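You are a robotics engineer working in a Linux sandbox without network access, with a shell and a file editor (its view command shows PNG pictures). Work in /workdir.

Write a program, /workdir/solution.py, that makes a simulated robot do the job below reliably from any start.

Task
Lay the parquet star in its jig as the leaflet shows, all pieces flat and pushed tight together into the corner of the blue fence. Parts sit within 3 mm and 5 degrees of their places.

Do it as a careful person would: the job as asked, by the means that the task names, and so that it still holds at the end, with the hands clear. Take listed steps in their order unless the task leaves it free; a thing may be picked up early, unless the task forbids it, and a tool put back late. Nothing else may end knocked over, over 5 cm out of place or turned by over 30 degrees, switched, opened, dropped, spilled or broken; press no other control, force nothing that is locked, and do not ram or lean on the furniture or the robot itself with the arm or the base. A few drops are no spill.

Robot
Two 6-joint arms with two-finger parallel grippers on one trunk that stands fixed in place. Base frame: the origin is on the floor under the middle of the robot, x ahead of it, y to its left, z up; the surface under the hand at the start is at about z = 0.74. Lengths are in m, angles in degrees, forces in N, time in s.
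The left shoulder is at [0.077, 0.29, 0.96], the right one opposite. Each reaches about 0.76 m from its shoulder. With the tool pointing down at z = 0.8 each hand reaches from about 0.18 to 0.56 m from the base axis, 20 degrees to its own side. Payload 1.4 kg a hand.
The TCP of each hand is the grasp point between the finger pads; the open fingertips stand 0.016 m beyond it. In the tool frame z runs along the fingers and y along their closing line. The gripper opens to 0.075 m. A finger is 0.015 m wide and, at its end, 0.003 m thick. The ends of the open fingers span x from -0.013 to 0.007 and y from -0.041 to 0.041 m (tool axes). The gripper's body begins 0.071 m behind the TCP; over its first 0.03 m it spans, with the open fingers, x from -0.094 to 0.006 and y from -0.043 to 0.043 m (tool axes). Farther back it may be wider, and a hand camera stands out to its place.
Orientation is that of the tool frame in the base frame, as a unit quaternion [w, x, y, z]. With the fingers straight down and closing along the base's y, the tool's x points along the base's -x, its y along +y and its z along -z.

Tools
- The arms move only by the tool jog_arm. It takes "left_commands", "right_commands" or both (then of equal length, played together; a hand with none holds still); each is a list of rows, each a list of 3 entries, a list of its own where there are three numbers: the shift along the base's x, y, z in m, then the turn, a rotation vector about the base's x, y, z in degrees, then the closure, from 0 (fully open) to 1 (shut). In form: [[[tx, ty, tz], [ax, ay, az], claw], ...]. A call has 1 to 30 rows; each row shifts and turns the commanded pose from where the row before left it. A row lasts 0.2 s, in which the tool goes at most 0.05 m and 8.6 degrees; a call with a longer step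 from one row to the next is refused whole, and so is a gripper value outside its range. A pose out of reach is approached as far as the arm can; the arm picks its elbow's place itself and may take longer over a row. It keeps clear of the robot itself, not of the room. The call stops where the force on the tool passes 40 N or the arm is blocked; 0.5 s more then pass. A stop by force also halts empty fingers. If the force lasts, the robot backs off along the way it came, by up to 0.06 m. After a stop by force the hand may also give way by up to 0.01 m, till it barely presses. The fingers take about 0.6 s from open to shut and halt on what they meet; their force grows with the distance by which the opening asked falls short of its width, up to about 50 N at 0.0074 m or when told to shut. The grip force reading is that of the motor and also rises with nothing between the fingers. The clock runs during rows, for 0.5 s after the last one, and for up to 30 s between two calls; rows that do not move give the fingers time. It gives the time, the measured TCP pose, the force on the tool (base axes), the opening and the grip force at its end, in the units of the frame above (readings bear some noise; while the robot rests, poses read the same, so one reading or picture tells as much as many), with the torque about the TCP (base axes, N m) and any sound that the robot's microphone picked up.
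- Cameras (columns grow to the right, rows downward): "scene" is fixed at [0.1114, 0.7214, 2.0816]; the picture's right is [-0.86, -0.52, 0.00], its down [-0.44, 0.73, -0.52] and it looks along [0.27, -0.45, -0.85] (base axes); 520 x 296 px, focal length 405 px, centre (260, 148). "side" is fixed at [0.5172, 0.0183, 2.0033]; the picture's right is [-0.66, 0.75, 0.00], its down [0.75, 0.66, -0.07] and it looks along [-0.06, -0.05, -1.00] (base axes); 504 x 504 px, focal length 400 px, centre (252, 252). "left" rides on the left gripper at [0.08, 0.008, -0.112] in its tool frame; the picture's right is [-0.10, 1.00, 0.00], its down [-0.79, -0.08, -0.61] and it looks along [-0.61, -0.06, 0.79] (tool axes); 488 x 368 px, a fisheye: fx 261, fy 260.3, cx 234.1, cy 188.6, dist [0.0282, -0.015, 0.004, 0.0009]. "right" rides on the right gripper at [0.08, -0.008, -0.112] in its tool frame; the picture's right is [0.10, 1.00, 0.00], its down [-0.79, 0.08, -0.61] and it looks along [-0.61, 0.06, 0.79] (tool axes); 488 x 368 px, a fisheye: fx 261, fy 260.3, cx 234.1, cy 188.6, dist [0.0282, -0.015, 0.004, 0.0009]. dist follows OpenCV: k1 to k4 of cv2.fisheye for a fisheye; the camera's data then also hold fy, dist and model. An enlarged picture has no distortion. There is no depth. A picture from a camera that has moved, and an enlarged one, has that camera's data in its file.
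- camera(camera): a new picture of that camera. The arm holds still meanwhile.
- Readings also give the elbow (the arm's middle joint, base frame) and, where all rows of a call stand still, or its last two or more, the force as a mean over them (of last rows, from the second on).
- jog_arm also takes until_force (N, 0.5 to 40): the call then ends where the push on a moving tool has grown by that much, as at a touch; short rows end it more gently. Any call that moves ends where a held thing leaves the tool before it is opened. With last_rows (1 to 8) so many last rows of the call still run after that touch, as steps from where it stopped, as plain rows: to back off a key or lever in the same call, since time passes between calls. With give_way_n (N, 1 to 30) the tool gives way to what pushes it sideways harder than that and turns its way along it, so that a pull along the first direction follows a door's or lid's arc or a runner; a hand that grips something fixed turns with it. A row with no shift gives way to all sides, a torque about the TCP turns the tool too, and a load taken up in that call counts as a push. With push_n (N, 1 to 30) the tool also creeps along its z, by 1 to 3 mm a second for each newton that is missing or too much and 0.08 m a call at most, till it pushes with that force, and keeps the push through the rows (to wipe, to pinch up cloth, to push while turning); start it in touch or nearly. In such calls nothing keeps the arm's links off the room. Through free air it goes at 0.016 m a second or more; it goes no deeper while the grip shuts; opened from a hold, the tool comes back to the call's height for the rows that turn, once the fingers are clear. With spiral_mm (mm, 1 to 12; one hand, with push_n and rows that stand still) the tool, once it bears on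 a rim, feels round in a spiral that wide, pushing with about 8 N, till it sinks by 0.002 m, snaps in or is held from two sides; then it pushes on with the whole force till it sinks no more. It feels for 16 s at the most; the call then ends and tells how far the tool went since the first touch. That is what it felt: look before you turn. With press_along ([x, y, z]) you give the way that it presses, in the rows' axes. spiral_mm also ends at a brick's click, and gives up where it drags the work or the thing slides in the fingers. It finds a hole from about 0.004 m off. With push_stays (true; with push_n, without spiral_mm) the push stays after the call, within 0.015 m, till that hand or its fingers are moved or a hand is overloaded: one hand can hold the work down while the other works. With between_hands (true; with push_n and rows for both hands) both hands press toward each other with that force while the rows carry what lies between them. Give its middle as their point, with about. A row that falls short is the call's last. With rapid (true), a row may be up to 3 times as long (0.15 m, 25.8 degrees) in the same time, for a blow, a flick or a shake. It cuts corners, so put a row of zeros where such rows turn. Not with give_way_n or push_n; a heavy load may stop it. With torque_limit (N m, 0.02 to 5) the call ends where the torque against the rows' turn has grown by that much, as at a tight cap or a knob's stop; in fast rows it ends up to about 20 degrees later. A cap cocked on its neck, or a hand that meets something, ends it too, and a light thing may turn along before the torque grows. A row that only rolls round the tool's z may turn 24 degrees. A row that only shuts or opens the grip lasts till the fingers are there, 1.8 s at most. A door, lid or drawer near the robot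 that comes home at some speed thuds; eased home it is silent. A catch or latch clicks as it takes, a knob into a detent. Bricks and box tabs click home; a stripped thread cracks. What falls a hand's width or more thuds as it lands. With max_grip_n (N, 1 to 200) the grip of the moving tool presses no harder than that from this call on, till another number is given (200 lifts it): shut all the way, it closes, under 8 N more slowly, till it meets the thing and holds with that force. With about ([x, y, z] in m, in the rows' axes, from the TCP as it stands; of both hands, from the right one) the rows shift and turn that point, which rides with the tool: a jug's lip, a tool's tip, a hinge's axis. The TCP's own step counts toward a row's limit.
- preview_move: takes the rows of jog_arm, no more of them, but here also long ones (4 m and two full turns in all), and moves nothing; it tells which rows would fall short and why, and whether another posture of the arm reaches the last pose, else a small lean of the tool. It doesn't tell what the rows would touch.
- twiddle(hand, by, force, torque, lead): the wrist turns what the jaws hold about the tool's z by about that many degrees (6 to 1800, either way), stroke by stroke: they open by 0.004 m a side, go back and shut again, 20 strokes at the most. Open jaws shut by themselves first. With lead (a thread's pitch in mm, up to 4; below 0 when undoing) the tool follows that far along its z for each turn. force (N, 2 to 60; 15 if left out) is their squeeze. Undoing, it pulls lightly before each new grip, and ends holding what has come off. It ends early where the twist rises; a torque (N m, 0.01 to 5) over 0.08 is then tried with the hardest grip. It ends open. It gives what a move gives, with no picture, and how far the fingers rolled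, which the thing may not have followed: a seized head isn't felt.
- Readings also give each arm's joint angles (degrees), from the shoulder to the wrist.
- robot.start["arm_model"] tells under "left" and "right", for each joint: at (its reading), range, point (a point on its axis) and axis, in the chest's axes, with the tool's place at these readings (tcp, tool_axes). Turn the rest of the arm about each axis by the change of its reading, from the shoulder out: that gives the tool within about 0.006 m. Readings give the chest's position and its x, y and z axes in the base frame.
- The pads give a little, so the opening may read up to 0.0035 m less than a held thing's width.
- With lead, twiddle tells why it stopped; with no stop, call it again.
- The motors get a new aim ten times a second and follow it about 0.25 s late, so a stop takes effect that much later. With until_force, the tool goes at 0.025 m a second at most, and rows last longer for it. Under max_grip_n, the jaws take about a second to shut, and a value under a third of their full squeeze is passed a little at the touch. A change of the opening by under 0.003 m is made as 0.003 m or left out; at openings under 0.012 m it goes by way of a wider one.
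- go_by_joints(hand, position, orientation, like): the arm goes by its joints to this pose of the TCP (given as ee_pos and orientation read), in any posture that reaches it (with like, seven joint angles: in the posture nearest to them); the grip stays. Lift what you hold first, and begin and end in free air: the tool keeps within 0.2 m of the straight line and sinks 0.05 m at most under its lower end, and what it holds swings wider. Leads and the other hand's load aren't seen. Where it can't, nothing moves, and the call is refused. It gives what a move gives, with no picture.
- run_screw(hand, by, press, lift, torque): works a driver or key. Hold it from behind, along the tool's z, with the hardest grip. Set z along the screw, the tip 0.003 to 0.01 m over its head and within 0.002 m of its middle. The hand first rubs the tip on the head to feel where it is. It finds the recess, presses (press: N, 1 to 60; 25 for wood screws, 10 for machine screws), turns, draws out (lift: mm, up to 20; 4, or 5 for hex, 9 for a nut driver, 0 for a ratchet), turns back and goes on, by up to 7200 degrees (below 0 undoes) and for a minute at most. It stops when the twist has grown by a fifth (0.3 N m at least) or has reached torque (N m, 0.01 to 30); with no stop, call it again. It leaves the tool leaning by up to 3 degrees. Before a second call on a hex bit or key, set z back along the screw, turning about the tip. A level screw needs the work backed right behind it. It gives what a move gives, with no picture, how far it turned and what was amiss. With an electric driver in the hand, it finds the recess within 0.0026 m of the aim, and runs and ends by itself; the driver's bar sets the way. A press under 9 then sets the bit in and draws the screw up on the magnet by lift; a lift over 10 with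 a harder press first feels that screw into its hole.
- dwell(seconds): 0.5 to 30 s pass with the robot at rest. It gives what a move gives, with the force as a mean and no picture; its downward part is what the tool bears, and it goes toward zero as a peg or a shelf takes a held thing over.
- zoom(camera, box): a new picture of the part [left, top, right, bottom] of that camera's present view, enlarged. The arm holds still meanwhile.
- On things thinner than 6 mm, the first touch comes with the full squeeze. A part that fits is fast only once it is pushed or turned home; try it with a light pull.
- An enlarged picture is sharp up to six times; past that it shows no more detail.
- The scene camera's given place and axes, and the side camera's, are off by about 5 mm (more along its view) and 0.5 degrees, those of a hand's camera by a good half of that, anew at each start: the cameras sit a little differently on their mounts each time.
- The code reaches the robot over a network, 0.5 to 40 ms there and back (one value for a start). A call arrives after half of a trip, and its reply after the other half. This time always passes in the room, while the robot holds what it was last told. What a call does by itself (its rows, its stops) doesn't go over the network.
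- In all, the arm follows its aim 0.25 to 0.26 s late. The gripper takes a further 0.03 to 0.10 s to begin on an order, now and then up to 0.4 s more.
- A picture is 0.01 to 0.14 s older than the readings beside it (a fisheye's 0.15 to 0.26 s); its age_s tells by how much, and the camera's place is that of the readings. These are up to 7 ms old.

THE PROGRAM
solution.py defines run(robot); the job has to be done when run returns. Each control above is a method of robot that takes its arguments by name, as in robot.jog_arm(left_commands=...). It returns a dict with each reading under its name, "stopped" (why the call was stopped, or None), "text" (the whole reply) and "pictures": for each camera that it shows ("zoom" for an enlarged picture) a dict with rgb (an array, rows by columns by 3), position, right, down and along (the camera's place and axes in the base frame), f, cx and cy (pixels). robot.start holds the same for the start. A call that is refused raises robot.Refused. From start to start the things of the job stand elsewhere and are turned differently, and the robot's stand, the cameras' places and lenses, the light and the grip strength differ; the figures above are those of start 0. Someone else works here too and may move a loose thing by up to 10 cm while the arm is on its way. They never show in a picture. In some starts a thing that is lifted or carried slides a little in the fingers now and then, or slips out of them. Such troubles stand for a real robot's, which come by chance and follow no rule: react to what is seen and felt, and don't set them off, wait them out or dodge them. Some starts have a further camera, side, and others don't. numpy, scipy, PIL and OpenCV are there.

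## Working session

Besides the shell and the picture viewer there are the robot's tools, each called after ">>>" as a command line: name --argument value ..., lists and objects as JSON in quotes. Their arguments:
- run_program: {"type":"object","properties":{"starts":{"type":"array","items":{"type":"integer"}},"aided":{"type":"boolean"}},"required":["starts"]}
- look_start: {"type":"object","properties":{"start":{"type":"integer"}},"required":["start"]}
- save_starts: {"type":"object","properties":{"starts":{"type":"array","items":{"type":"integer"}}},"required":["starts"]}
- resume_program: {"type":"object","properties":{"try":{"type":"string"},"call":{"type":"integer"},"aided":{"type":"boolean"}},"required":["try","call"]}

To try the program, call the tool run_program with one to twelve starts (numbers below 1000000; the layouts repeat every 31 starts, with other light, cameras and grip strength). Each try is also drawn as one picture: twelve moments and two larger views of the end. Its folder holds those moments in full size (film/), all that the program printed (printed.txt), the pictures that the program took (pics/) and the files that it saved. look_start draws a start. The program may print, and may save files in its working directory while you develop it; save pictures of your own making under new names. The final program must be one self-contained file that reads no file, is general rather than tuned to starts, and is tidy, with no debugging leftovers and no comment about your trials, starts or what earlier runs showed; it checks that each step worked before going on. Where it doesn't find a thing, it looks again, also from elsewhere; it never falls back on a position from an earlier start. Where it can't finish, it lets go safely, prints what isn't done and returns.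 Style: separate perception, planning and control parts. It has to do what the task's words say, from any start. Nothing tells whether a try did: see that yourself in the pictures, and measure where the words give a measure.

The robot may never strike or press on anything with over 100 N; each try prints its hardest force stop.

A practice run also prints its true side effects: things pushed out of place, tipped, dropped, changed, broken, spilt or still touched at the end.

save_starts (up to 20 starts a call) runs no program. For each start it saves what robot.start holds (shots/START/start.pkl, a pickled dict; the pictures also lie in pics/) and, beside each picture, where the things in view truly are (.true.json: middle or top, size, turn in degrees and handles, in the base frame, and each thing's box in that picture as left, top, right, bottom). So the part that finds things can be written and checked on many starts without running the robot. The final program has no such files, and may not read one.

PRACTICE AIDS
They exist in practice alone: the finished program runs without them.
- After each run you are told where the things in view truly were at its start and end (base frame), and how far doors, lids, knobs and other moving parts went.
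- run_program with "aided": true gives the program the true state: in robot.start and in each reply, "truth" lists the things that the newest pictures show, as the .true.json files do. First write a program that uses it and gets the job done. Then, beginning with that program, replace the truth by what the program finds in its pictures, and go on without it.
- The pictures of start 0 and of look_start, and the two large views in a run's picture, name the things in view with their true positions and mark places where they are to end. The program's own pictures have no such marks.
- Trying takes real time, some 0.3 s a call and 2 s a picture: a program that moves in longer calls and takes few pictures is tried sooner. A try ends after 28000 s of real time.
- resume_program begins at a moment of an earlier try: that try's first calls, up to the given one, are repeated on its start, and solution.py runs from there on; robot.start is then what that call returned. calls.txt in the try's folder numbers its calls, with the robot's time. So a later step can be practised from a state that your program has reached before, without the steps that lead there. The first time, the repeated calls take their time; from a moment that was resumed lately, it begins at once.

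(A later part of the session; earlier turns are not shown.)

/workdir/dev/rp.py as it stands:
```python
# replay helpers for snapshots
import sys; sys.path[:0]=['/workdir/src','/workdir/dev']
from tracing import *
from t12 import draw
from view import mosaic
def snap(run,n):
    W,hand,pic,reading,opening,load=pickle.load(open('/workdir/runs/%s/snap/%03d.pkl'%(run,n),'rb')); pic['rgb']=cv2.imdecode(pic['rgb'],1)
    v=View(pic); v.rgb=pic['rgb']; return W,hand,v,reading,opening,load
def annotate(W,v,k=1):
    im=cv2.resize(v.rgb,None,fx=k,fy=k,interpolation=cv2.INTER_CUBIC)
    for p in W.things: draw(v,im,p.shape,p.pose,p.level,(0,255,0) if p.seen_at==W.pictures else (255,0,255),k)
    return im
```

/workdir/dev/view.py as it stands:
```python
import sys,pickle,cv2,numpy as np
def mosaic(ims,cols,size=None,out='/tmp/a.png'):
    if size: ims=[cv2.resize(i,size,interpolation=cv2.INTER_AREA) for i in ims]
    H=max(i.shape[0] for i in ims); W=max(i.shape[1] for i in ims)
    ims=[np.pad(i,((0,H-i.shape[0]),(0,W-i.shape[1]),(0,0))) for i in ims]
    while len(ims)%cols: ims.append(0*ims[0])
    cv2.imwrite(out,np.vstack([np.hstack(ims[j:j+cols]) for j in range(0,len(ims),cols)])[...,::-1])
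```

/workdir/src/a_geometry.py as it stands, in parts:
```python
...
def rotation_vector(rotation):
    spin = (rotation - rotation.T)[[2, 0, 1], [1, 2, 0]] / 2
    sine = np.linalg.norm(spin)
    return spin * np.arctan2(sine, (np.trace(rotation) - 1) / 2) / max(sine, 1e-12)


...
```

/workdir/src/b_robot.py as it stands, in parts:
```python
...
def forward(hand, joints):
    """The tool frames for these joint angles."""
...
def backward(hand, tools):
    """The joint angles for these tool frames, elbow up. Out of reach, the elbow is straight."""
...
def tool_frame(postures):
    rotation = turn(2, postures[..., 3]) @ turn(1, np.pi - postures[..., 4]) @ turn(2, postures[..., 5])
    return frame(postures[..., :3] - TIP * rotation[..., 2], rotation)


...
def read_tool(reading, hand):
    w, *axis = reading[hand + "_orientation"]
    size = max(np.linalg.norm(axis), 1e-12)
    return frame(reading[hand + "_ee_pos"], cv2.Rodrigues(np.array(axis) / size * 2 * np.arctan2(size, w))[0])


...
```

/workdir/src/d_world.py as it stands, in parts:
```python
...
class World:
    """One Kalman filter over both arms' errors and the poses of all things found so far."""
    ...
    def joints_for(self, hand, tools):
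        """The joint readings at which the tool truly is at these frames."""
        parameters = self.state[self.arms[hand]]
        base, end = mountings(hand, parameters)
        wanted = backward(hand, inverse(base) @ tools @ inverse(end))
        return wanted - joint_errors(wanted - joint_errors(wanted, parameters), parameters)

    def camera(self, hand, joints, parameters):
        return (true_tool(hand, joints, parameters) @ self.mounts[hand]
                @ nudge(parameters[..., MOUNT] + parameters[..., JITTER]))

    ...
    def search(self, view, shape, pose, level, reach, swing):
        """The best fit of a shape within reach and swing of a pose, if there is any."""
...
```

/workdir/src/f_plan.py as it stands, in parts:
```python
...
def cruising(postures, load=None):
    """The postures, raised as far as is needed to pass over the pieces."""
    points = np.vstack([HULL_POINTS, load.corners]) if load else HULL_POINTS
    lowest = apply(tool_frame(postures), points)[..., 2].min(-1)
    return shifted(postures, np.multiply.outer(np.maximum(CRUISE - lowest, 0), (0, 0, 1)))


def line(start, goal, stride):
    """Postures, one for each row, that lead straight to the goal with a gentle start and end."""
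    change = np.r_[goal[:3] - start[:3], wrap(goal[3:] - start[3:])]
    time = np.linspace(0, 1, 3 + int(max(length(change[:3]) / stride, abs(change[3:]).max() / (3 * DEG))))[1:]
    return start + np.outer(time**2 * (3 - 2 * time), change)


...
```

View /tmp/a.png

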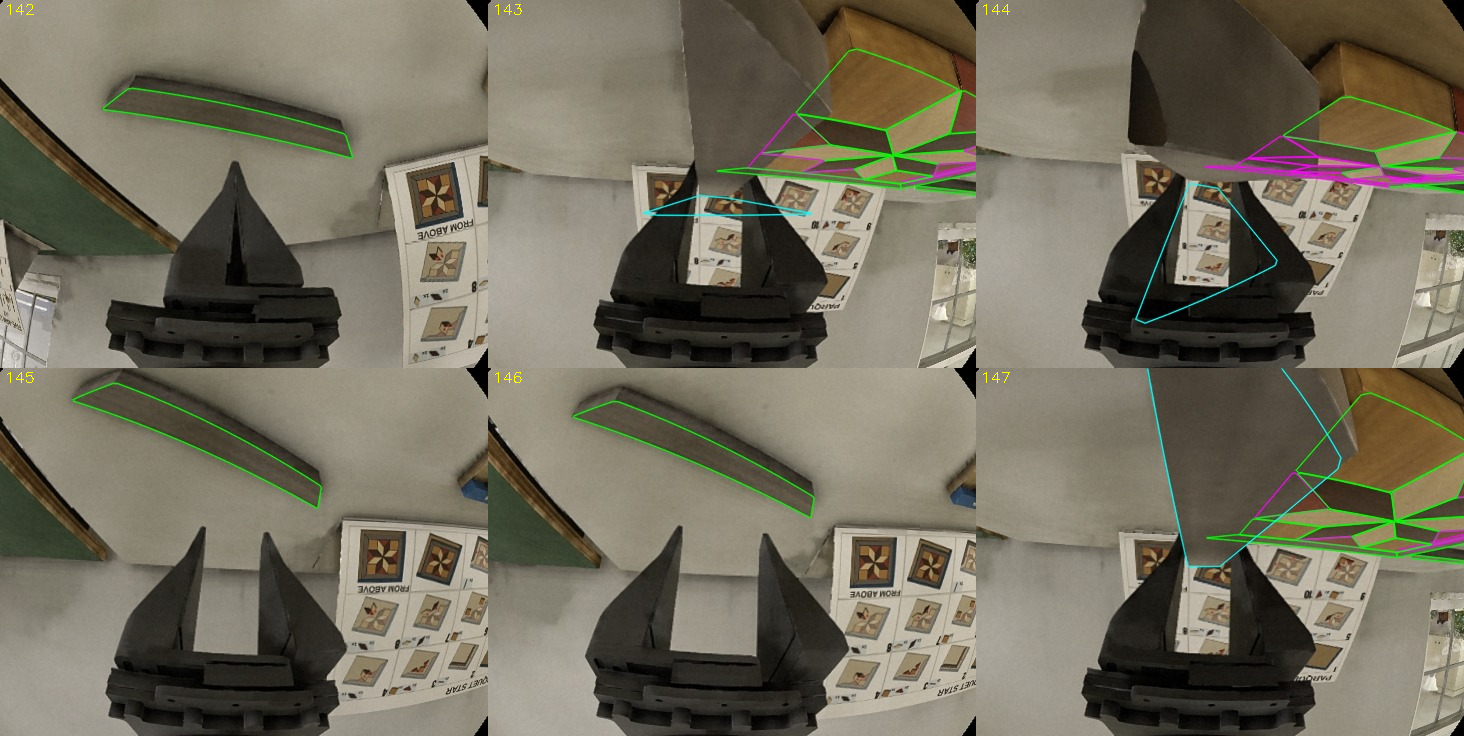

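```bash
cd /workdir; cat > /tmp/t.py <<'E'
import re,glob,numpy as np
n=0
for f in sorted(glob.glob('runs/0[12][89]_start*/log.txt')):
    if f.startswith('runs/018'): continue
    cur=None
    for l in open(f):
        if ' CARRY ' in l: cur=re.search(r'CARRY (\w)\w* (\w+) .* t(-?\d+) r',l).groups(); rows=[]
        m=re.search(r'pic (\d+) .*held ([\d.]+) \[([^\]]*)\] (-?[\d.]+)',l)
        if m: rows.append((m[1],float(m[2]),np.array(m[3].split(),float),float(m[4]))); n+=1
        if 'lower False' in l and cur: rows.append('blocked')
        if ' carried ' in l:
            if any(r=='blocked' or r[1]<.7 or abs(r[2]).max()>3.5 or abs(r[3])>2.5 for r in rows):
                print(f[5:16],*cur,*[r if r=='blocked' else 'p%s %.2f (%.0f,%.0f,%.0f)'%(r[0],r[1],r[2][0],r[2][2],r[3]) for r in rows],re.sub(' +',' ',l[l.index('off'):-1]))
            cur=None
print(n)
E
python /tmp/t.py; python - <<'E'
import cv2,numpy as np
ims=[cv2.imread('/workdir/runs/%s/%d.jpg'%x) for x in (('029_start86',54),('029_start86',55),('028_start19',40),('028_start19',41))]
cv2.imwrite('/tmp/a.png',np.vstack([np.hstack(ims[:2]),np.hstack(ims[2:])]))
E
```

```text
019_start62 l t2 12 p39 0.92 (-4,-0,-1) off [-1.82 0.04] -0.0
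019_start64 r r13 24 p22 0.74 (-1,4,-2) off [-1.99 -2.95] -0.5
019_start64 l t9 24 blocked off [-252.52 400.02] 95.8
019_start64 r t15 45 p36 0.86 (-6,3,-1) off [-2.01 -2.39] 0.0
019_start64 r t12 24 p45 0.90 (4,-2,-1) off [1.86 2.17] -0.6
019_start64 r w19 24 p75 0.83 (-1,5,-0) off [-4.07 0.69] 0.9
019_start64 r m0 24 p109 0.91 (4,1,0) off [-0.61 2.35] -0.6
019_start64 l t9 12 blocked off [ -0.78 418.85] 78.3
019_start64 l t9 12 blocked off [ 0.79 446.14] 86.1
019_start64 l t9 12 blocked off [ -7.07 387.02] 100.2
019_start64 l t9 12 blocked off [ 2.47 442.48] 125.7
019_start64 l t9 12 blocked off [ 10.27 289.77] 103.0
019_start64 l t9 12 blocked off [-64.52 365.82] 55.4
019_start64 l t9 12 blocked off [-68.01 406.32] 142.3
019_start64 l t9 12 blocked off [ 4.9 423.55] 99.6
019_start64 l t9 12 blocked off [ 4.51 437.21] 93.0
019_start64 l t9 12 blocked off [ 7.96 343.43] 87.2
019_start64 l t9 12 blocked off [-67.05 407.21] 136.6
019_start64 l t9 12 blocked off [ -9.15 491.59] 92.2
019_start65 r t16 24 p39 0.97 (-4,3,-0) off [-2.61 1.01] 0.6
019_start65 r s11 24 p77 0.95 (4,6,0) off [-1.27 -1.59] 0.1
019_start65 r w10 12 p105 0.88 (-4,2,0) off [-2.38 -3.33] 0.0
019_start65 r t6 12 p151 0.94 (-4,2,-1) off [-2.02 -3.09] -0.1
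019_start67 r r14 -15 blocked off [ 190.59 -274.34] 171.2
019_start67 r r14 -15 blocked off [ 196.03 -265.84] 168.3
019_start67 r r5 45 p35 0.57 (0,-6,-0) off [-2.86 -0.12] -0.9
019_start67 r s4 45 p54 0.81 (1,-4,1) off [3.43 3.06] -0.4
019_start67 r t16 35 p69 0.78 (-0,-5,-1) off [1.5 2.55] 0.8
019_start67 r w18 24 p81 0.92 (-5,4,-1) off [-3.27 -1.31] 0.3
019_start67 r s3 24 p107 0.90 (2,-10,-6) blocked p108 0.91 (0,0,0) blocked off [-242.84 162.46] -9.0
019_start71 r s5 12 blocked off [-231.61 -20.04] -4.7
019_start71 r s15 12 blocked off [-129.78 -257.08] -10.0
019_start71 r s19 12 blocked off [-242.25 -165.8 ] 28.7
019_start71 r s7 24 blocked off [-216.21 252.21] -29.9
019_start71 r s5 12 blocked off [-231.54 -20.17] -5.0
019_start71 r s15 12 blocked off [-129.76 -257.12] -10.1
019_start71 r s19 12 blocked off [-242.09 -165.65] 28.6
019_start71 r s7 24 blocked off [-216.33 252.08] -30.1
019_start71 r s5 12 blocked off [-231.79 -20.06] -5.1
019_start71 r s15 12 blocked off [-129.97 -257.23] -9.8
019_start71 r s19 12 blocked off [-242.28 -165.9 ] 28.5
019_start71 r s7 24 blocked off [-216.47 252.16] -30.3
019_start71 r s5 12 blocked off [-231.77 -20.07] -5.0
019_start71 r s19 12 blocked off [-242.04 -165.11] 28.5
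019_start71 r s7 24 blocked off [-216.04 252.16] -30.3
019_start71 r s5 12 blocked off [-231.97 -20.04] -5.0
019_start71 r s15 12 blocked off [-131.11 -275.6 ] -9.4
019_start71 r s19 12 blocked off [-241.97 -165.18] 28.4
019_start71 r s7 24 blocked off [-216.62 252.15] -30.2
019_start71 r s5 12 blocked off [-231.75 -20.12] -5.0
019_start71 r s15 12 blocked off [-131.05 -275.53] -9.5
019_start71 r s19 12 blocked off [-242.33 -165.15] 28.4
019_start71 r s7 24 blocked off [-216.35 252.43] -30.0
019_start71 r s5 12 blocked off [-231.57 -20.03] -5.0
019_start71 r s15 12 blocked off [-131.35 -275.44] -9.2
019_start71 r s19 12 blocked off [-241.98 -164.69] 28.5
019_start71 l t1 45 p101 0.94 (0,5,-0) off [1.06 6.02] 0.8
019_start71 r t17 12 p107 0.81 (3,-8,-1) off [3.45 0.98] 1.0
019_start71 l w8 35 blocked off [-188.14 509.59] 20.2
019_start71 l w8 35 blocked off [-188.08 509.96] 20.1
019_start71 l w8 35 blocked off [-188.3 509.99] 20.1
019_start71 l w8 35 blocked off [-188.15 509.54] 19.9
019_start71 l w8 35 blocked off [-188.22 510.07] 20.0
019_start71 l w8 35 blocked off [-188.31 510.14] 20.1
019_start71 l w8 35 blocked off [-188.59 510.17] 20.2
019_start71 l w8 35 blocked off [-188.29 509.96] 20.1
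019_start71 l w8 35 blocked off [-188.09 510.29] 20.1
019_start71 l w8 35 blocked off [-188.35 510.31] 20.2
019_start71 l w8 35 blocked off [-188.3 510.41] 20.1
019_start71 l w8 35 blocked off [-188.37 510.31] 20.1
019_start71 l w8 35 blocked off [-188.21 510.35] 20.0
019_start71 l w8 35 blocked off [-188.32 510.18] 20.1
019_start71 l w8 35 blocked off [-188.08 509.8 ] 20.1
019_start71 l w8 35 blocked off [-188.38 510.21] 20.2
019_start71 l w8 35 blocked off [-188.16 510.43] 20.1
019_start71 l w8 35 blocked off [-188.12 510.08] 20.1
019_start71 l w8 35 blocked off [-188.15 510.48] 20.2
019_start71 l w8 35 blocked off [-187.96 510.44] 20.1
019_start71 l w8 35 blocked off [-188.33 510.36] 20.0
019_start71 l w8 35 blocked off [-188.18 510.56] 20.1
019_start71 l w8 35 blocked off [-188.18 509.8 ] 20.0
019_start71 l w8 35 blocked off [-188.24 510.24] 20.1
019_start71 l w8 35 blocked off [-188.2 510.3] 20.1
019_start71 l w8 35 blocked off [-188.3 510.33] 20.1
019_start71 l w8 35 blocked off [-188.07 510.4 ] 19.9
019_start71 l w8 35 blocked off [-188.24 510.52] 20.2
019_start71 l w8 35 blocked off [-188.01 510.25] 20.0
019_start71 l w8 35 blocked off [-188. 510.29] 20.1
019_start73 l r1 0 p21 0.92 (-1,-7,-4) off [-15.01 4.63] 0.9
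019_start73 l t7 12 p36 0.92 (6,-5,-1) off [ 0.74 -2.38] 0.4
019_start73 l s5 12 p79 0.66 (1,-3,0) off [-1.47 0.27] -0.2
028_start19 l t19 45 p40 0.74 (-6,-5,6) blocked p41 0.87 (10,-7,1) off [ 2.17 -5.78] -1.3
029_start77 r s16 45 p95 0.88 (-6,-4,-1) off [1.19 0.82] -0.4
029_start82 r r14 45 p23 0.69 (-4,4,-0) off [-8.89 -0.68] 0.7
029_start82 r t13 45 p38 0.95 (-4,-0,-1) off [ 2.05 -0.85] 0.1
029_start82 r s16 45 p101 0.87 (0,-6,-6) off [-0.27 2.89] -0.0
029_start84 r r10 0 p21 0.87 (1,-6,4) off [-0.4 0.43] 0.2
029_start85 l r1 35 p16 0.65 (-7,7,-0) off [2.76 8.96] -1.3
029_start86 l r15 45 p34 0.64 (1,-1,-0) off [-0.28 -5.85] 0.7
029_start86 l t3 45 p54 0.71 (-6,-6,6) blocked p55 0.81 (8,-1,-1) off [-0.72 -5.73] 2.3
029_start86 l w8 35 p70 0.86 (-3,6,-1) off [-2.94 0.96] 0.5
029_start86 r m10 24 p99 0.80 (4,-4,-1) off [1.48 4.14] 0.1
029_start86 l t6 35 p130 0.92 (-1,4,0) off [-6.23 -1.3 ] 0.8
029_start86 r r16 45 p143 0.65 (-5,-6,6) blocked p144 0.78 (-5,3,7) blocked blocked off [ 139.38 -266.55] 57.6
029_start86 r r16 35 blocked off [ 140.14 -266.38] 57.7
029_start95 l w7 35 p45 0.88 (-4,3,-1) off [-0.09 1.44] 0.1
029_start95 r w17 24 p57 0.95 (-4,4,0) off [-4.57 -1.49] -0.9
221
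```

View /tmp/a.png

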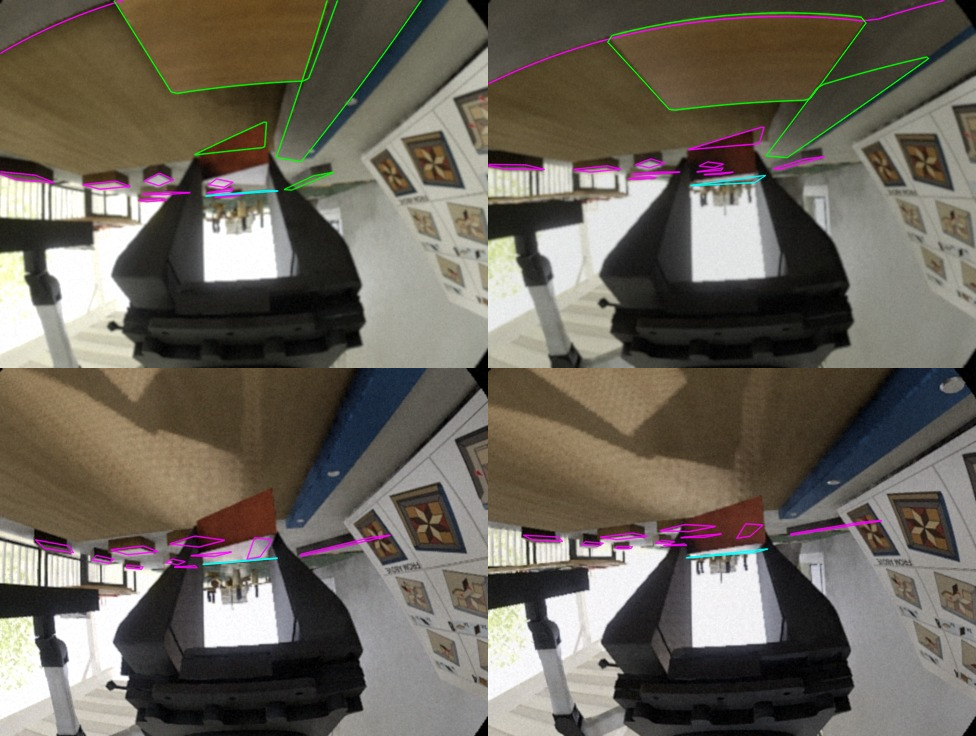

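```bash
cd /workdir; cat > solution.py <<'E'
import sys; sys.path[:0]=['/workdir/dev','/workdir/src']
from tracing import *
def run(robot):
    np.set_printoptions(precision=1,suppress=True)
    W=World(robot.start); out=open('log.txt','w')
    for hand,sw in (('left',-25),('right',-25)):
        aim=read_tool(robot.start,hand); q=backward(hand,aim)
        def goto(g):
            nonlocal aim,q
            g=np.array(g)*DEG; n=3+int(abs(g-q).max()/DEG/2.2); rows=[]
            for a in forward(hand,q+np.outer(np.linspace(0,1,n)[1:],g-q)):
                rows.append([(a[:3,3]-aim[:3,3]).tolist(),(rotation_vector(a[:3,:3]@aim[:3,:3].T)/DEG).tolist(),0]); aim=a
            rows+=[[[0,0,0],[0,0,0],0]]*2; q=g
            for i in range(0,len(rows),30): r=robot.jog_arm(**{hand+'_commands':rows[i:i+30]})
            print(hand,g/DEG,np.array(r[hand+'_joint angles']),np.array(r[hand+'_contact_force']),r['stopped'],file=out,flush=True)
        for lift,bend in ((66,49),(74,25)):
            for e in (45,39,36,33,30,27): goto([sw,lift,e,bend,90,0])
        goto([sw,30,80,60,90,0])
E
```

```text
(no output)
```

>>> run_program --starts '[86]'

```text
start 86: the program ran to its end; ended at 63 s after 27 calls; force stops 0; side effects: none; picture: runs/030_start86/film.png
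truly, at the start (base frame, m): maple diamond middle [0.351, 0.291, 0.749], turned 83.0 degrees; walnut diamond middle [0.325, -0.042, 0.749], turned -85.0 degrees; maple diamond middle [0.419, 0.292, 0.749], turned -93.0 degrees; walnut diamond middle [0.461, -0.162, 0.749], turned 69.0 degrees; maple diamond middle [0.42, -0.315, 0.749], turned 152.0 degrees; walnut diamond middle [0.364, 0.405, 0.749], turned 5.0 degrees; maple diamond middle [0.538, -0.25, 0.749], turned 90.0 degrees; walnut diamond middle [0.505, 0.468, 0.749], turned -7.0 degrees; oak square middle [0.397, 0.56, 0.749], turned -85.0 degrees; cherry triangle middle [0.508, 0.305, 0.749], turned 50.0 degrees; ash border strip middle [0.618, 0.364, 0.749], turned -91.0 degrees; oak square middle [0.378, -0.159, 0.749], turned -95.0 degrees; cherry triangle middle [0.535, -0.487, 0.749], turned -173.0 degrees; ash border strip middle [0.627, -0.277, 0.749], turned -89.0 degrees; oak square middle [0.787, 0.39, 0.749], turned -159.0 degrees; cherry triangle middle [0.61, 0.547, 0.749], turned -153.0 degrees
truly, at the end (base frame, m): maple diamond middle [0.351, 0.291, 0.749], turned 83.0 degrees; walnut diamond middle [0.325, -0.042, 0.749], turned -85.0 degrees; maple diamond middle [0.419, 0.292, 0.749], turned -93.0 degrees; walnut diamond middle [0.461, -0.162, 0.749], turned 69.0 degrees; maple diamond middle [0.42, -0.315, 0.749], turned 152.0 degrees; walnut diamond middle [0.364, 0.405, 0.749], turned 5.0 degrees; maple diamond middle [0.538, -0.25, 0.749], turned 90.0 degrees; walnut diamond middle [0.505, 0.468, 0.749], turned -7.0 degrees; oak square middle [0.397, 0.56, 0.749], turned -85.0 degrees; cherry triangle middle [0.508, 0.305, 0.749], turned 50.0 degrees; ash border strip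 middle [0.618, 0.364, 0.749], turned -91.0 degrees; oak square middle [0.378, -0.159, 0.749], turned -95.0 degrees; cherry triangle middle [0.535, -0.487, 0.749], turned -173.0 degrees; ash border strip middle [0.627, -0.277, 0.749], turned -89.0 degrees; oak square middle [0.787, 0.39, 0.749], turned -159.0 degrees; cherry triangle middle [0.61, 0.547, 0.749], turned -153.0 degrees
```

```bash
cd /workdir; cat runs/030_start86/log.txt | sed -E 's/  +/ /g'; python - <<'E'
import pickle
m=pickle.load(open('/workdir/shots/0/start.pkl','rb'))['arm_model']['left']
print([j['range'] for j in (m['joints'] if 'joints' in m else [])] or m.keys())
E
```

```text
left [-25. 66. 45. 49. 90. 0.] [-24.9 65.8 0. 45.7 48.8 89.9 -0.3] [ 5.7 2.8 -0.6] None
left [-25. 66. 39. 49. 90. 0.] [-24.9 66.2 0. 38.4 49.4 90. -0.1] [1.7 0.9 0.8] None
left [-25. 66. 36. 49. 90. 0.] [-24.9 66.7 0. 34.9 49.7 90. -0.1] [-1.2 0.1 0.1] None
left [-25. 66. 33. 49. 90. 0.] [-25. 66.6 0. 31.5 49.9 89.9 -0.2] [-3.1 -1.8 -0.1] None
left [-25. 66. 30. 49. 90. 0.] [-25. 66.3 0. 29.7 49.4 89.9 -0.2] [-0.2 -0.3 -1.6] None
left [-25. 66. 27. 49. 90. 0.] [-25. 67. 0. 25.2 50.2 89.8 -0.2] [ 0.7 1. -1. ] None
left [-25. 74. 45. 25. 90. 0.] [-25.1 73.2 0. 44.5 26.3 89.7 -0.2] [-1. 1. 12.2] None
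left [-25. 74. 39. 25. 90. 0.] [-25.1 74. 0. 38.9 25.4 89.7 -0.1] [ 8. 3.2 -0.8] None
left [-25. 74. 36. 25. 90. 0.] [-25. 74.3 0. 35.4 25.3 89.8 -0.1] [-4.2 -1.1 -0.2] None
left [-25. 74. 33. 25. 90. 0.] [-25. 74.3 0. 32.2 25.6 89.8 -0.1] [-4.4 -1.4 0.1] None
left [-25. 74. 30. 25. 90. 0.] [-25. 73.7 0. 30.7 24.7 90. 0. ] [-3.2 -1.4 -0.2] None
left [-25. 74. 27. 25. 90. 0.] [-25. 73.8 0. 27.7 24.8 90. 0. ] [ 6.8 3.6 -0.7] None
left [-25. 30. 80. 60. 90. 0.] [-25.1 30.2 0. 79.9 59.9 89.9 0.2] [5.3 2. 1.3] None
right [-25. 66. 45. 49. 90. 0.] [-25. 65.8 0. 45. 48.9 90. -0.4] [-8. 2.9 -0.1] None
right [-25. 66. 39. 49. 90. 0.] [-25.1 66.2 0. 39.1 49.1 89.9 -0.1] [ 6.7 -3.8 -0.2] None
right [-25. 66. 36. 49. 90. 0.] [-25.1 66.1 0. 35.4 49.1 89.8 -0.1] [-8.3 3.5 -0.8] None
right [-25. 66. 33. 49. 90. 0.] [-24.9 66.3 0. 32. 49.4 89.9 -0.1] [-7.8 4.4 -0.9] None
right [-25. 66. 30. 49. 90. 0.] [-25. 65.9 0. 29.9 48.7 89.9 -0.1] [-8. 4.1 -1.3] None
right [-25. 66. 27. 49. 90. 0.] [-25. 65.9 0. 27.3 49.1 89.9 -0.1] [-3.7 2.6 -0.1] None
right [-25. 74. 45. 25. 90. 0.] [-25.2 72.2 0. 45. 26. 88.8 -0.2] [-3.2 -1.4 20.2] None
right [-25. 74. 39. 25. 90. 0.] [-25.1 73.6 0. 39.4 25. 89.5 -0.3] [ 2. -1.4 0.7] None
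right [-25. 74. 36. 25. 90. 0.] [-25.1 74. 0. 36.5 24.8 89.8 -0.1] [ 9.1 -4.7 -2.1] None
right [-25. 74. 33. 25. 90. 0.] [-25.1 73.7 0. 34.2 24.5 89.7 -0.1] [ 3.8 -1.2 -0.9] None
right [-25. 74. 30. 25. 90. 0.] [-25.1 73.2 0. 32.2 23.8 89.7 -0.1] [ 3.6 -1.5 -2.1] None
right [-25. 74. 27. 25. 90. 0.] [-25. 73.7 0. 28.4 24.7 89.7 0. ] [ 8.1 -4. -1.9] None
right [-25. 30. 80. 60. 90. 0.] [-25.3 29.7 0. 80.6 59.5 89.8 -0.2] [ 5. -2.1 0.4] None
dict_keys(['at', 'range', 'point', 'axis', 'slides', 'tcp', 'tool_axes'])
```

```bash
cd /workdir; grep camera runs/029_start95/calls.txt | sed -n '117,118p'; n=$(grep camera runs/029_start95/calls.txt | sed -n '117p' | cut -d' ' -f1); sed -n "$n,$((n+7))p" runs/029_start95/calls.txt; cat > solution.py <<'E'
import cv2
def run(robot):
    print(robot.start['text'][:900])
    r=robot.dwell(seconds=1); print(r['text'][:600])
    cv2.imwrite('h.png',robot.camera(camera='left')['pictures']['left']['rgb'][...,::-1])
    cv2.imwrite('s.png',robot.camera(camera='scene')['pictures']['scene']['rgb'][...,::-1])
E
```

```text
520 1265.7 s camera
526 1279.0 s camera
520 1265.7 s camera
521 1270.6 s jog_arm
522 1271.9 s jog_arm
523 1273.8 s jog_arm
524 1277.7 s jog_arm
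525 1279.0 s jog_arm
526 1279.0 s camera
527 1283.5 s jog_arm
```

>>> resume_program --try "runs/029_start95" --call 523

```text
start 95: the program ran to its end; ended at 1275 s after 3 calls; force stops 0; side effects: star border2 is still touched; picture: runs/031_start95/film.png
truly, at the start (base frame, m): maple diamond middle [0.322, 0.235, 0.749], turned -94.0 degrees; walnut diamond middle [0.303, -0.312, 0.749], turned -85.0 degrees; maple diamond middle [0.302, -0.038, 0.749], turned 116.0 degrees; walnut diamond middle [0.394, -0.263, 0.749], turned -72.0 degrees; maple diamond middle [0.317, -0.453, 0.749], turned -97.0 degrees; walnut diamond middle [0.404, 0.508, 0.749], turned 60.0 degrees; maple diamond middle [0.407, -0.394, 0.749], turned -78.0 degrees; walnut diamond middle [0.38, 0.357, 0.749], turned -71.0 degrees; oak square middle [0.465, 0.187, 0.749], turned -109.0 degrees; cherry triangle middle [0.774, 0.312, 0.749], turned -56.0 degrees; ash border strip middle [0.552, 0.319, 0.749], turned -90.0 degrees; oak square middle [0.486, -0.218, 0.749], turned -96.0 degrees; cherry triangle middle [0.694, -0.406, 0.749], turned -39.0 degrees; ash border strip middle [0.572, -0.299, 0.749], turned -93.0 degrees; oak square middle [0.477, 0.312, 0.749], turned -35.0 degrees; cherry triangle middle [0.284, 0.389, 0.749], turned -174.0 degrees
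truly, at the end (base frame, m): maple diamond middle [0.452, 0.048, 0.761], turned -68.0 degrees; walnut diamond middle [0.451, -0.045, 0.761], turned -114.0 degrees; maple diamond middle [0.424, -0.018, 0.761], turned 22.0 degrees; walnut diamond middle [0.518, -0.018, 0.761], turned -23.0 degrees; maple diamond middle [0.491, -0.045, 0.761], turned -68.0 degrees; walnut diamond middle [0.491, 0.048, 0.761], turned -113.0 degrees; maple diamond middle [0.518, 0.021, 0.761], turned 22.0 degrees; walnut diamond middle [0.423, 0.021, 0.761], turned -22.0 degrees; oak square middle [0.403, -0.067, 0.761], turned 89.0 degrees; cherry triangle middle [0.396, 0.001, 0.761], turned -90.0 degrees; ash border strip middle [0.578, 0.001, 0.761], turned 90.0 degrees; oak square middle [0.537, -0.065, 0.761], turned 180.0 degrees; cherry triangle middle [0.545, 0.001, 0.761], turned 90.0 degrees; ash border strip middle [0.471, 0.108, 0.761], turned 180.0 degrees; oak square middle [0.537, 0.067, 0.761], turned 180.0 degrees; cherry triangle middle [0.471, -0.072, 0.761], turned -1.0 degrees
time: 1273.8
left_ee_pos: [0.6257, 0.2861, 0.7717]
left_orientation: [0.164, -0.022, 0.986, 0.009]
left_contact_force: [-4.8, -3.1, 25.2]
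left_moment: [0.89, 0.31, 0.13]
left_gripper_width: 0.0747
left_finger_force: 0.0
left_joint angles: [1.7, 77.6, 0.0, 26.9, 56.7, 92.0, 3.9]
left_elbow: [0.3379, 0.2921, 1.0171]
right_ee_pos: [0.2568, -0.4239, 0.9674]
right_orientation: [-0.017, -0.007, 1.0, -0.009]
right_contact_force: [1.0, -0.4, -0.6]
right_moment: [0.03, -0.02, -0.03]
right_gripper_width: 0.0
right_finger_force: 45.5
right_joint angles: [-26.0, 1.0, 0.0, 106.9, 73.5, 91.8, -26.8]
right_elbow: [0.082, -0.3109, 1.2239]
left joints allow a turn about the tool's z of: [120.0, -110.0]
chest position: [-0.0005, -0.0002, 0.9599]
chest axes: [[1.0, 0.0, 0.0006], [0.0, 1.0, 0.0004], [-0.0006, -0.0004, 1.0]]
time: 1275.3
left_ee_pos: [0.6262, 0.2864, 0.7717]
left_orientation: [0.165, -0.022, 0.986, 0.01]
left_contact_force: [-4.7, -2.8, 26.4]
left_mean force: [-4.97, -2.88, 25.93]
left_moment: [0.91, 0.33, 0.17]
left_gripper_width: 0.0747
left_finger_force: 0.0
left_joint angles: [1.7, 77.6, 0.0, 26.9, 56.6, 92.2, 3.9]
left_elbow: [0.3379, 0.2921, 1.0171]
right_ee_pos: [0.2568, -0.424, 0.9675]
right_orientation: [-0.017, -0.007, 1.0, -0.009]
right_contact_force: [0.7, 0.3, -0.7]
right_mean force: [1.32, -0.25, -0.12]
right_moment: [0.01, -0.02, -0.04]
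right_gripper_width: 0.0
right_finger_force: 4
```

```bash
cd /workdir; python - <<'E'
import cv2,numpy as np
cv2.imwrite('/tmp/a.png',np.hstack([cv2.imread('runs/029_start95/117.jpg'),cv2.imread('runs/031_start95/h.png')]))
E
cat > solution.py <<'E'
import cv2
def run(robot):
    print(robot.start['text'][:330])
    cv2.imwrite('h.png',robot.camera(camera='left')['pictures']['left']['rgb'][...,::-1])
E
```

```text
(no output)
```

View /tmp/a.png

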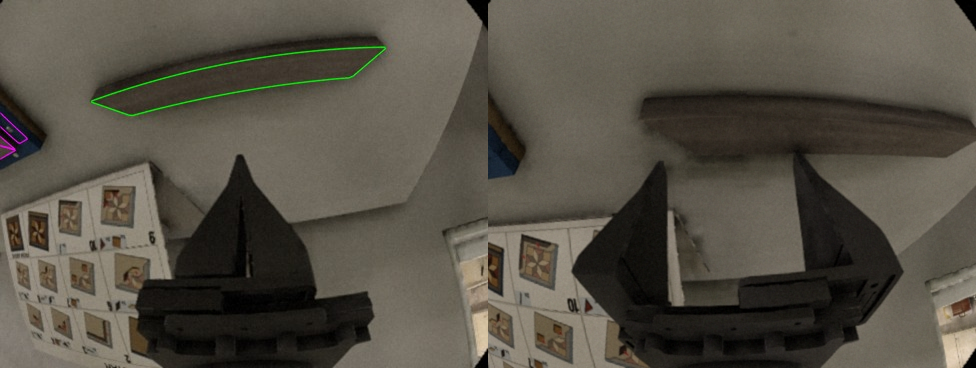

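>>> resume_program --try "runs/029_start95" --call 522

```text
start 95: the program ran to its end; ended at 1272 s after 1 calls; force stops 0; side effects: none; picture: runs/032_start95/film.png
truly, at the start (base frame, m): maple diamond middle [0.322, 0.235, 0.749], turned -94.0 degrees; walnut diamond middle [0.303, -0.312, 0.749], turned -85.0 degrees; maple diamond middle [0.302, -0.038, 0.749], turned 116.0 degrees; walnut diamond middle [0.394, -0.263, 0.749], turned -72.0 degrees; maple diamond middle [0.317, -0.453, 0.749], turned -97.0 degrees; walnut diamond middle [0.404, 0.508, 0.749], turned 60.0 degrees; maple diamond middle [0.407, -0.394, 0.749], turned -78.0 degrees; walnut diamond middle [0.38, 0.357, 0.749], turned -71.0 degrees; oak square middle [0.465, 0.187, 0.749], turned -109.0 degrees; cherry triangle middle [0.774, 0.312, 0.749], turned -56.0 degrees; ash border strip middle [0.552, 0.319, 0.749], turned -90.0 degrees; oak square middle [0.486, -0.218, 0.749], turned -96.0 degrees; cherry triangle middle [0.694, -0.406, 0.749], turned -39.0 degrees; ash border strip middle [0.572, -0.299, 0.749], turned -93.0 degrees; oak square middle [0.477, 0.312, 0.749], turned -35.0 degrees; cherry triangle middle [0.284, 0.389, 0.749], turned -174.0 degrees
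truly, at the end (base frame, m): maple diamond middle [0.452, 0.048, 0.761], turned -68.0 degrees; walnut diamond middle [0.451, -0.045, 0.761], turned -114.0 degrees; maple diamond middle [0.424, -0.018, 0.761], turned 22.0 degrees; walnut diamond middle [0.518, -0.018, 0.761], turned -23.0 degrees; maple diamond middle [0.491, -0.045, 0.761], turned -68.0 degrees; walnut diamond middle [0.491, 0.048, 0.761], turned -113.0 degrees; maple diamond middle [0.518, 0.021, 0.761], turned 22.0 degrees; walnut diamond middle [0.423, 0.021, 0.761], turned -22.0 degrees; oak square middle [0.403, -0.067, 0.761], turned 89.0 degrees; cherry triangle middle [0.396, 0.001, 0.761], turned -90.0 degrees; ash border strip middle [0.578, 0.001, 0.761], turned 90.0 degrees; oak square middle [0.537, -0.065, 0.761], turned 180.0 degrees; cherry triangle middle [0.545, 0.001, 0.761], turned 90.0 degrees; ash border strip middle [0.471, 0.108, 0.761], turned 180.0 degrees; oak square middle [0.537, 0.067, 0.761], turned 180.0 degrees; cherry triangle middle [0.471, -0.072, 0.761], turned -1.0 degrees
time: 1271.9
left_ee_pos: [0.6201, 0.2854, 0.788]
left_orientation: [0.159, -0.019, 0.987, 0.0]
left_contact_force: [0.7, -0.2, -2.8]
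left_mean force: [1.66, -0.33, -1.66]
left_moment: [0.06, 0.02, 0.01]
left_gripper_width: 0.075
left_finger_force: 0.1
left_joint angles: [1.5, 74.5, 0.0, 29.4, 57.8, 90.9, 3.5]
left_elbow: [0.333
```

```bash
cd /workdir; cat > /tmp/t.py <<'E'
import sys; sys.path[:0]=['/workdir/src','/workdir/dev']
from rp import *
W=snap('029_start95',118)[0]; P=np.r_[np.array((636,291,748))*MM,np.array((3,20,0))*DEG]
for p in np.vstack([cruising(P),line(cruising(P),P,.009)]):
    q=W.joints_for('left',tool_frame(p)); print(q/DEG,forward('left',q)[:3,3]*1e3)
E
python /tmp/t.py; ls runs/029_start95 | grep -v jpg
```

```text
[ 1.46 75.74 23.58 58.14 90.58  3.65] [638.72 284.08 805.84]
[ 1.46 75.49 24.76 57.21 90.58  3.66] [638.72 284.08 802.86]
[ 1.47 75.16 27.13 55.17 90.58  3.66] [638.73 284.07 795.41]
[ 1.47 75.1  29.45 52.91 90.58  3.66] [638.73 284.07 785.72]
[ 1.47 75.32 31.21 50.92 90.58  3.66] [638.73 284.06 776.02]
[ 1.47 75.63 32.28 49.54 90.58  3.66] [638.73 284.05 768.56]
[ 1.47 75.78 32.66 49.01 90.58  3.66] [638.73 284.05 765.58]
calls.txt
end.png
film
film.png
log.txt
pics
printed.txt
snap
solution.py
world.pkl
```

```bash
cd /workdir; ls; wc -l src/*.py; cat dev/build.py; cat dev/sol_dev.py; cat dev/ed.py
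```

```text
dev
peek.py
pics
runs
shots
solution.py
src
start0
util.py
   281 src/a_geometry.py
   152 src/b_robot.py
   252 src/c_vision.py
   470 src/d_world.py
   110 src/e_slide.py
   511 src/f_plan.py
   158 src/g_control.py
   277 src/h_job.py
  2211 total
import glob,re
parts=[re.sub(r'^from \w+ import \*\n\n','',open(p).read()) for p in sorted(glob.glob('/workdir/src/[a-h]_*.py'))]
open('/workdir/solution.py','w').write('\n\n'.join(parts))
import sys; sys.path[:0]=['/workdir/dev','/workdir/src']
import real
def run(robot): real.go(robot)
A,B,C,D,E,F,G,H=['/workdir/src/'+n for n in 'a_geometry.py b_robot.py c_vision.py d_world.py e_slide.py f_plan.py g_control.py h_job.py'.split()]
def sub(path, old, new, count=1):
    s=open(path).read(); assert s.count(old)>=1, (path, old[:80]); open(path,'w').write(s.replace(old,new,count))
def between(path, start, end, new):
    s=open(path).read(); i=s.index(start); j=s.index(end,i) if end else len(s); open(path,'w').write(s[:i]+new+s[j:])
```

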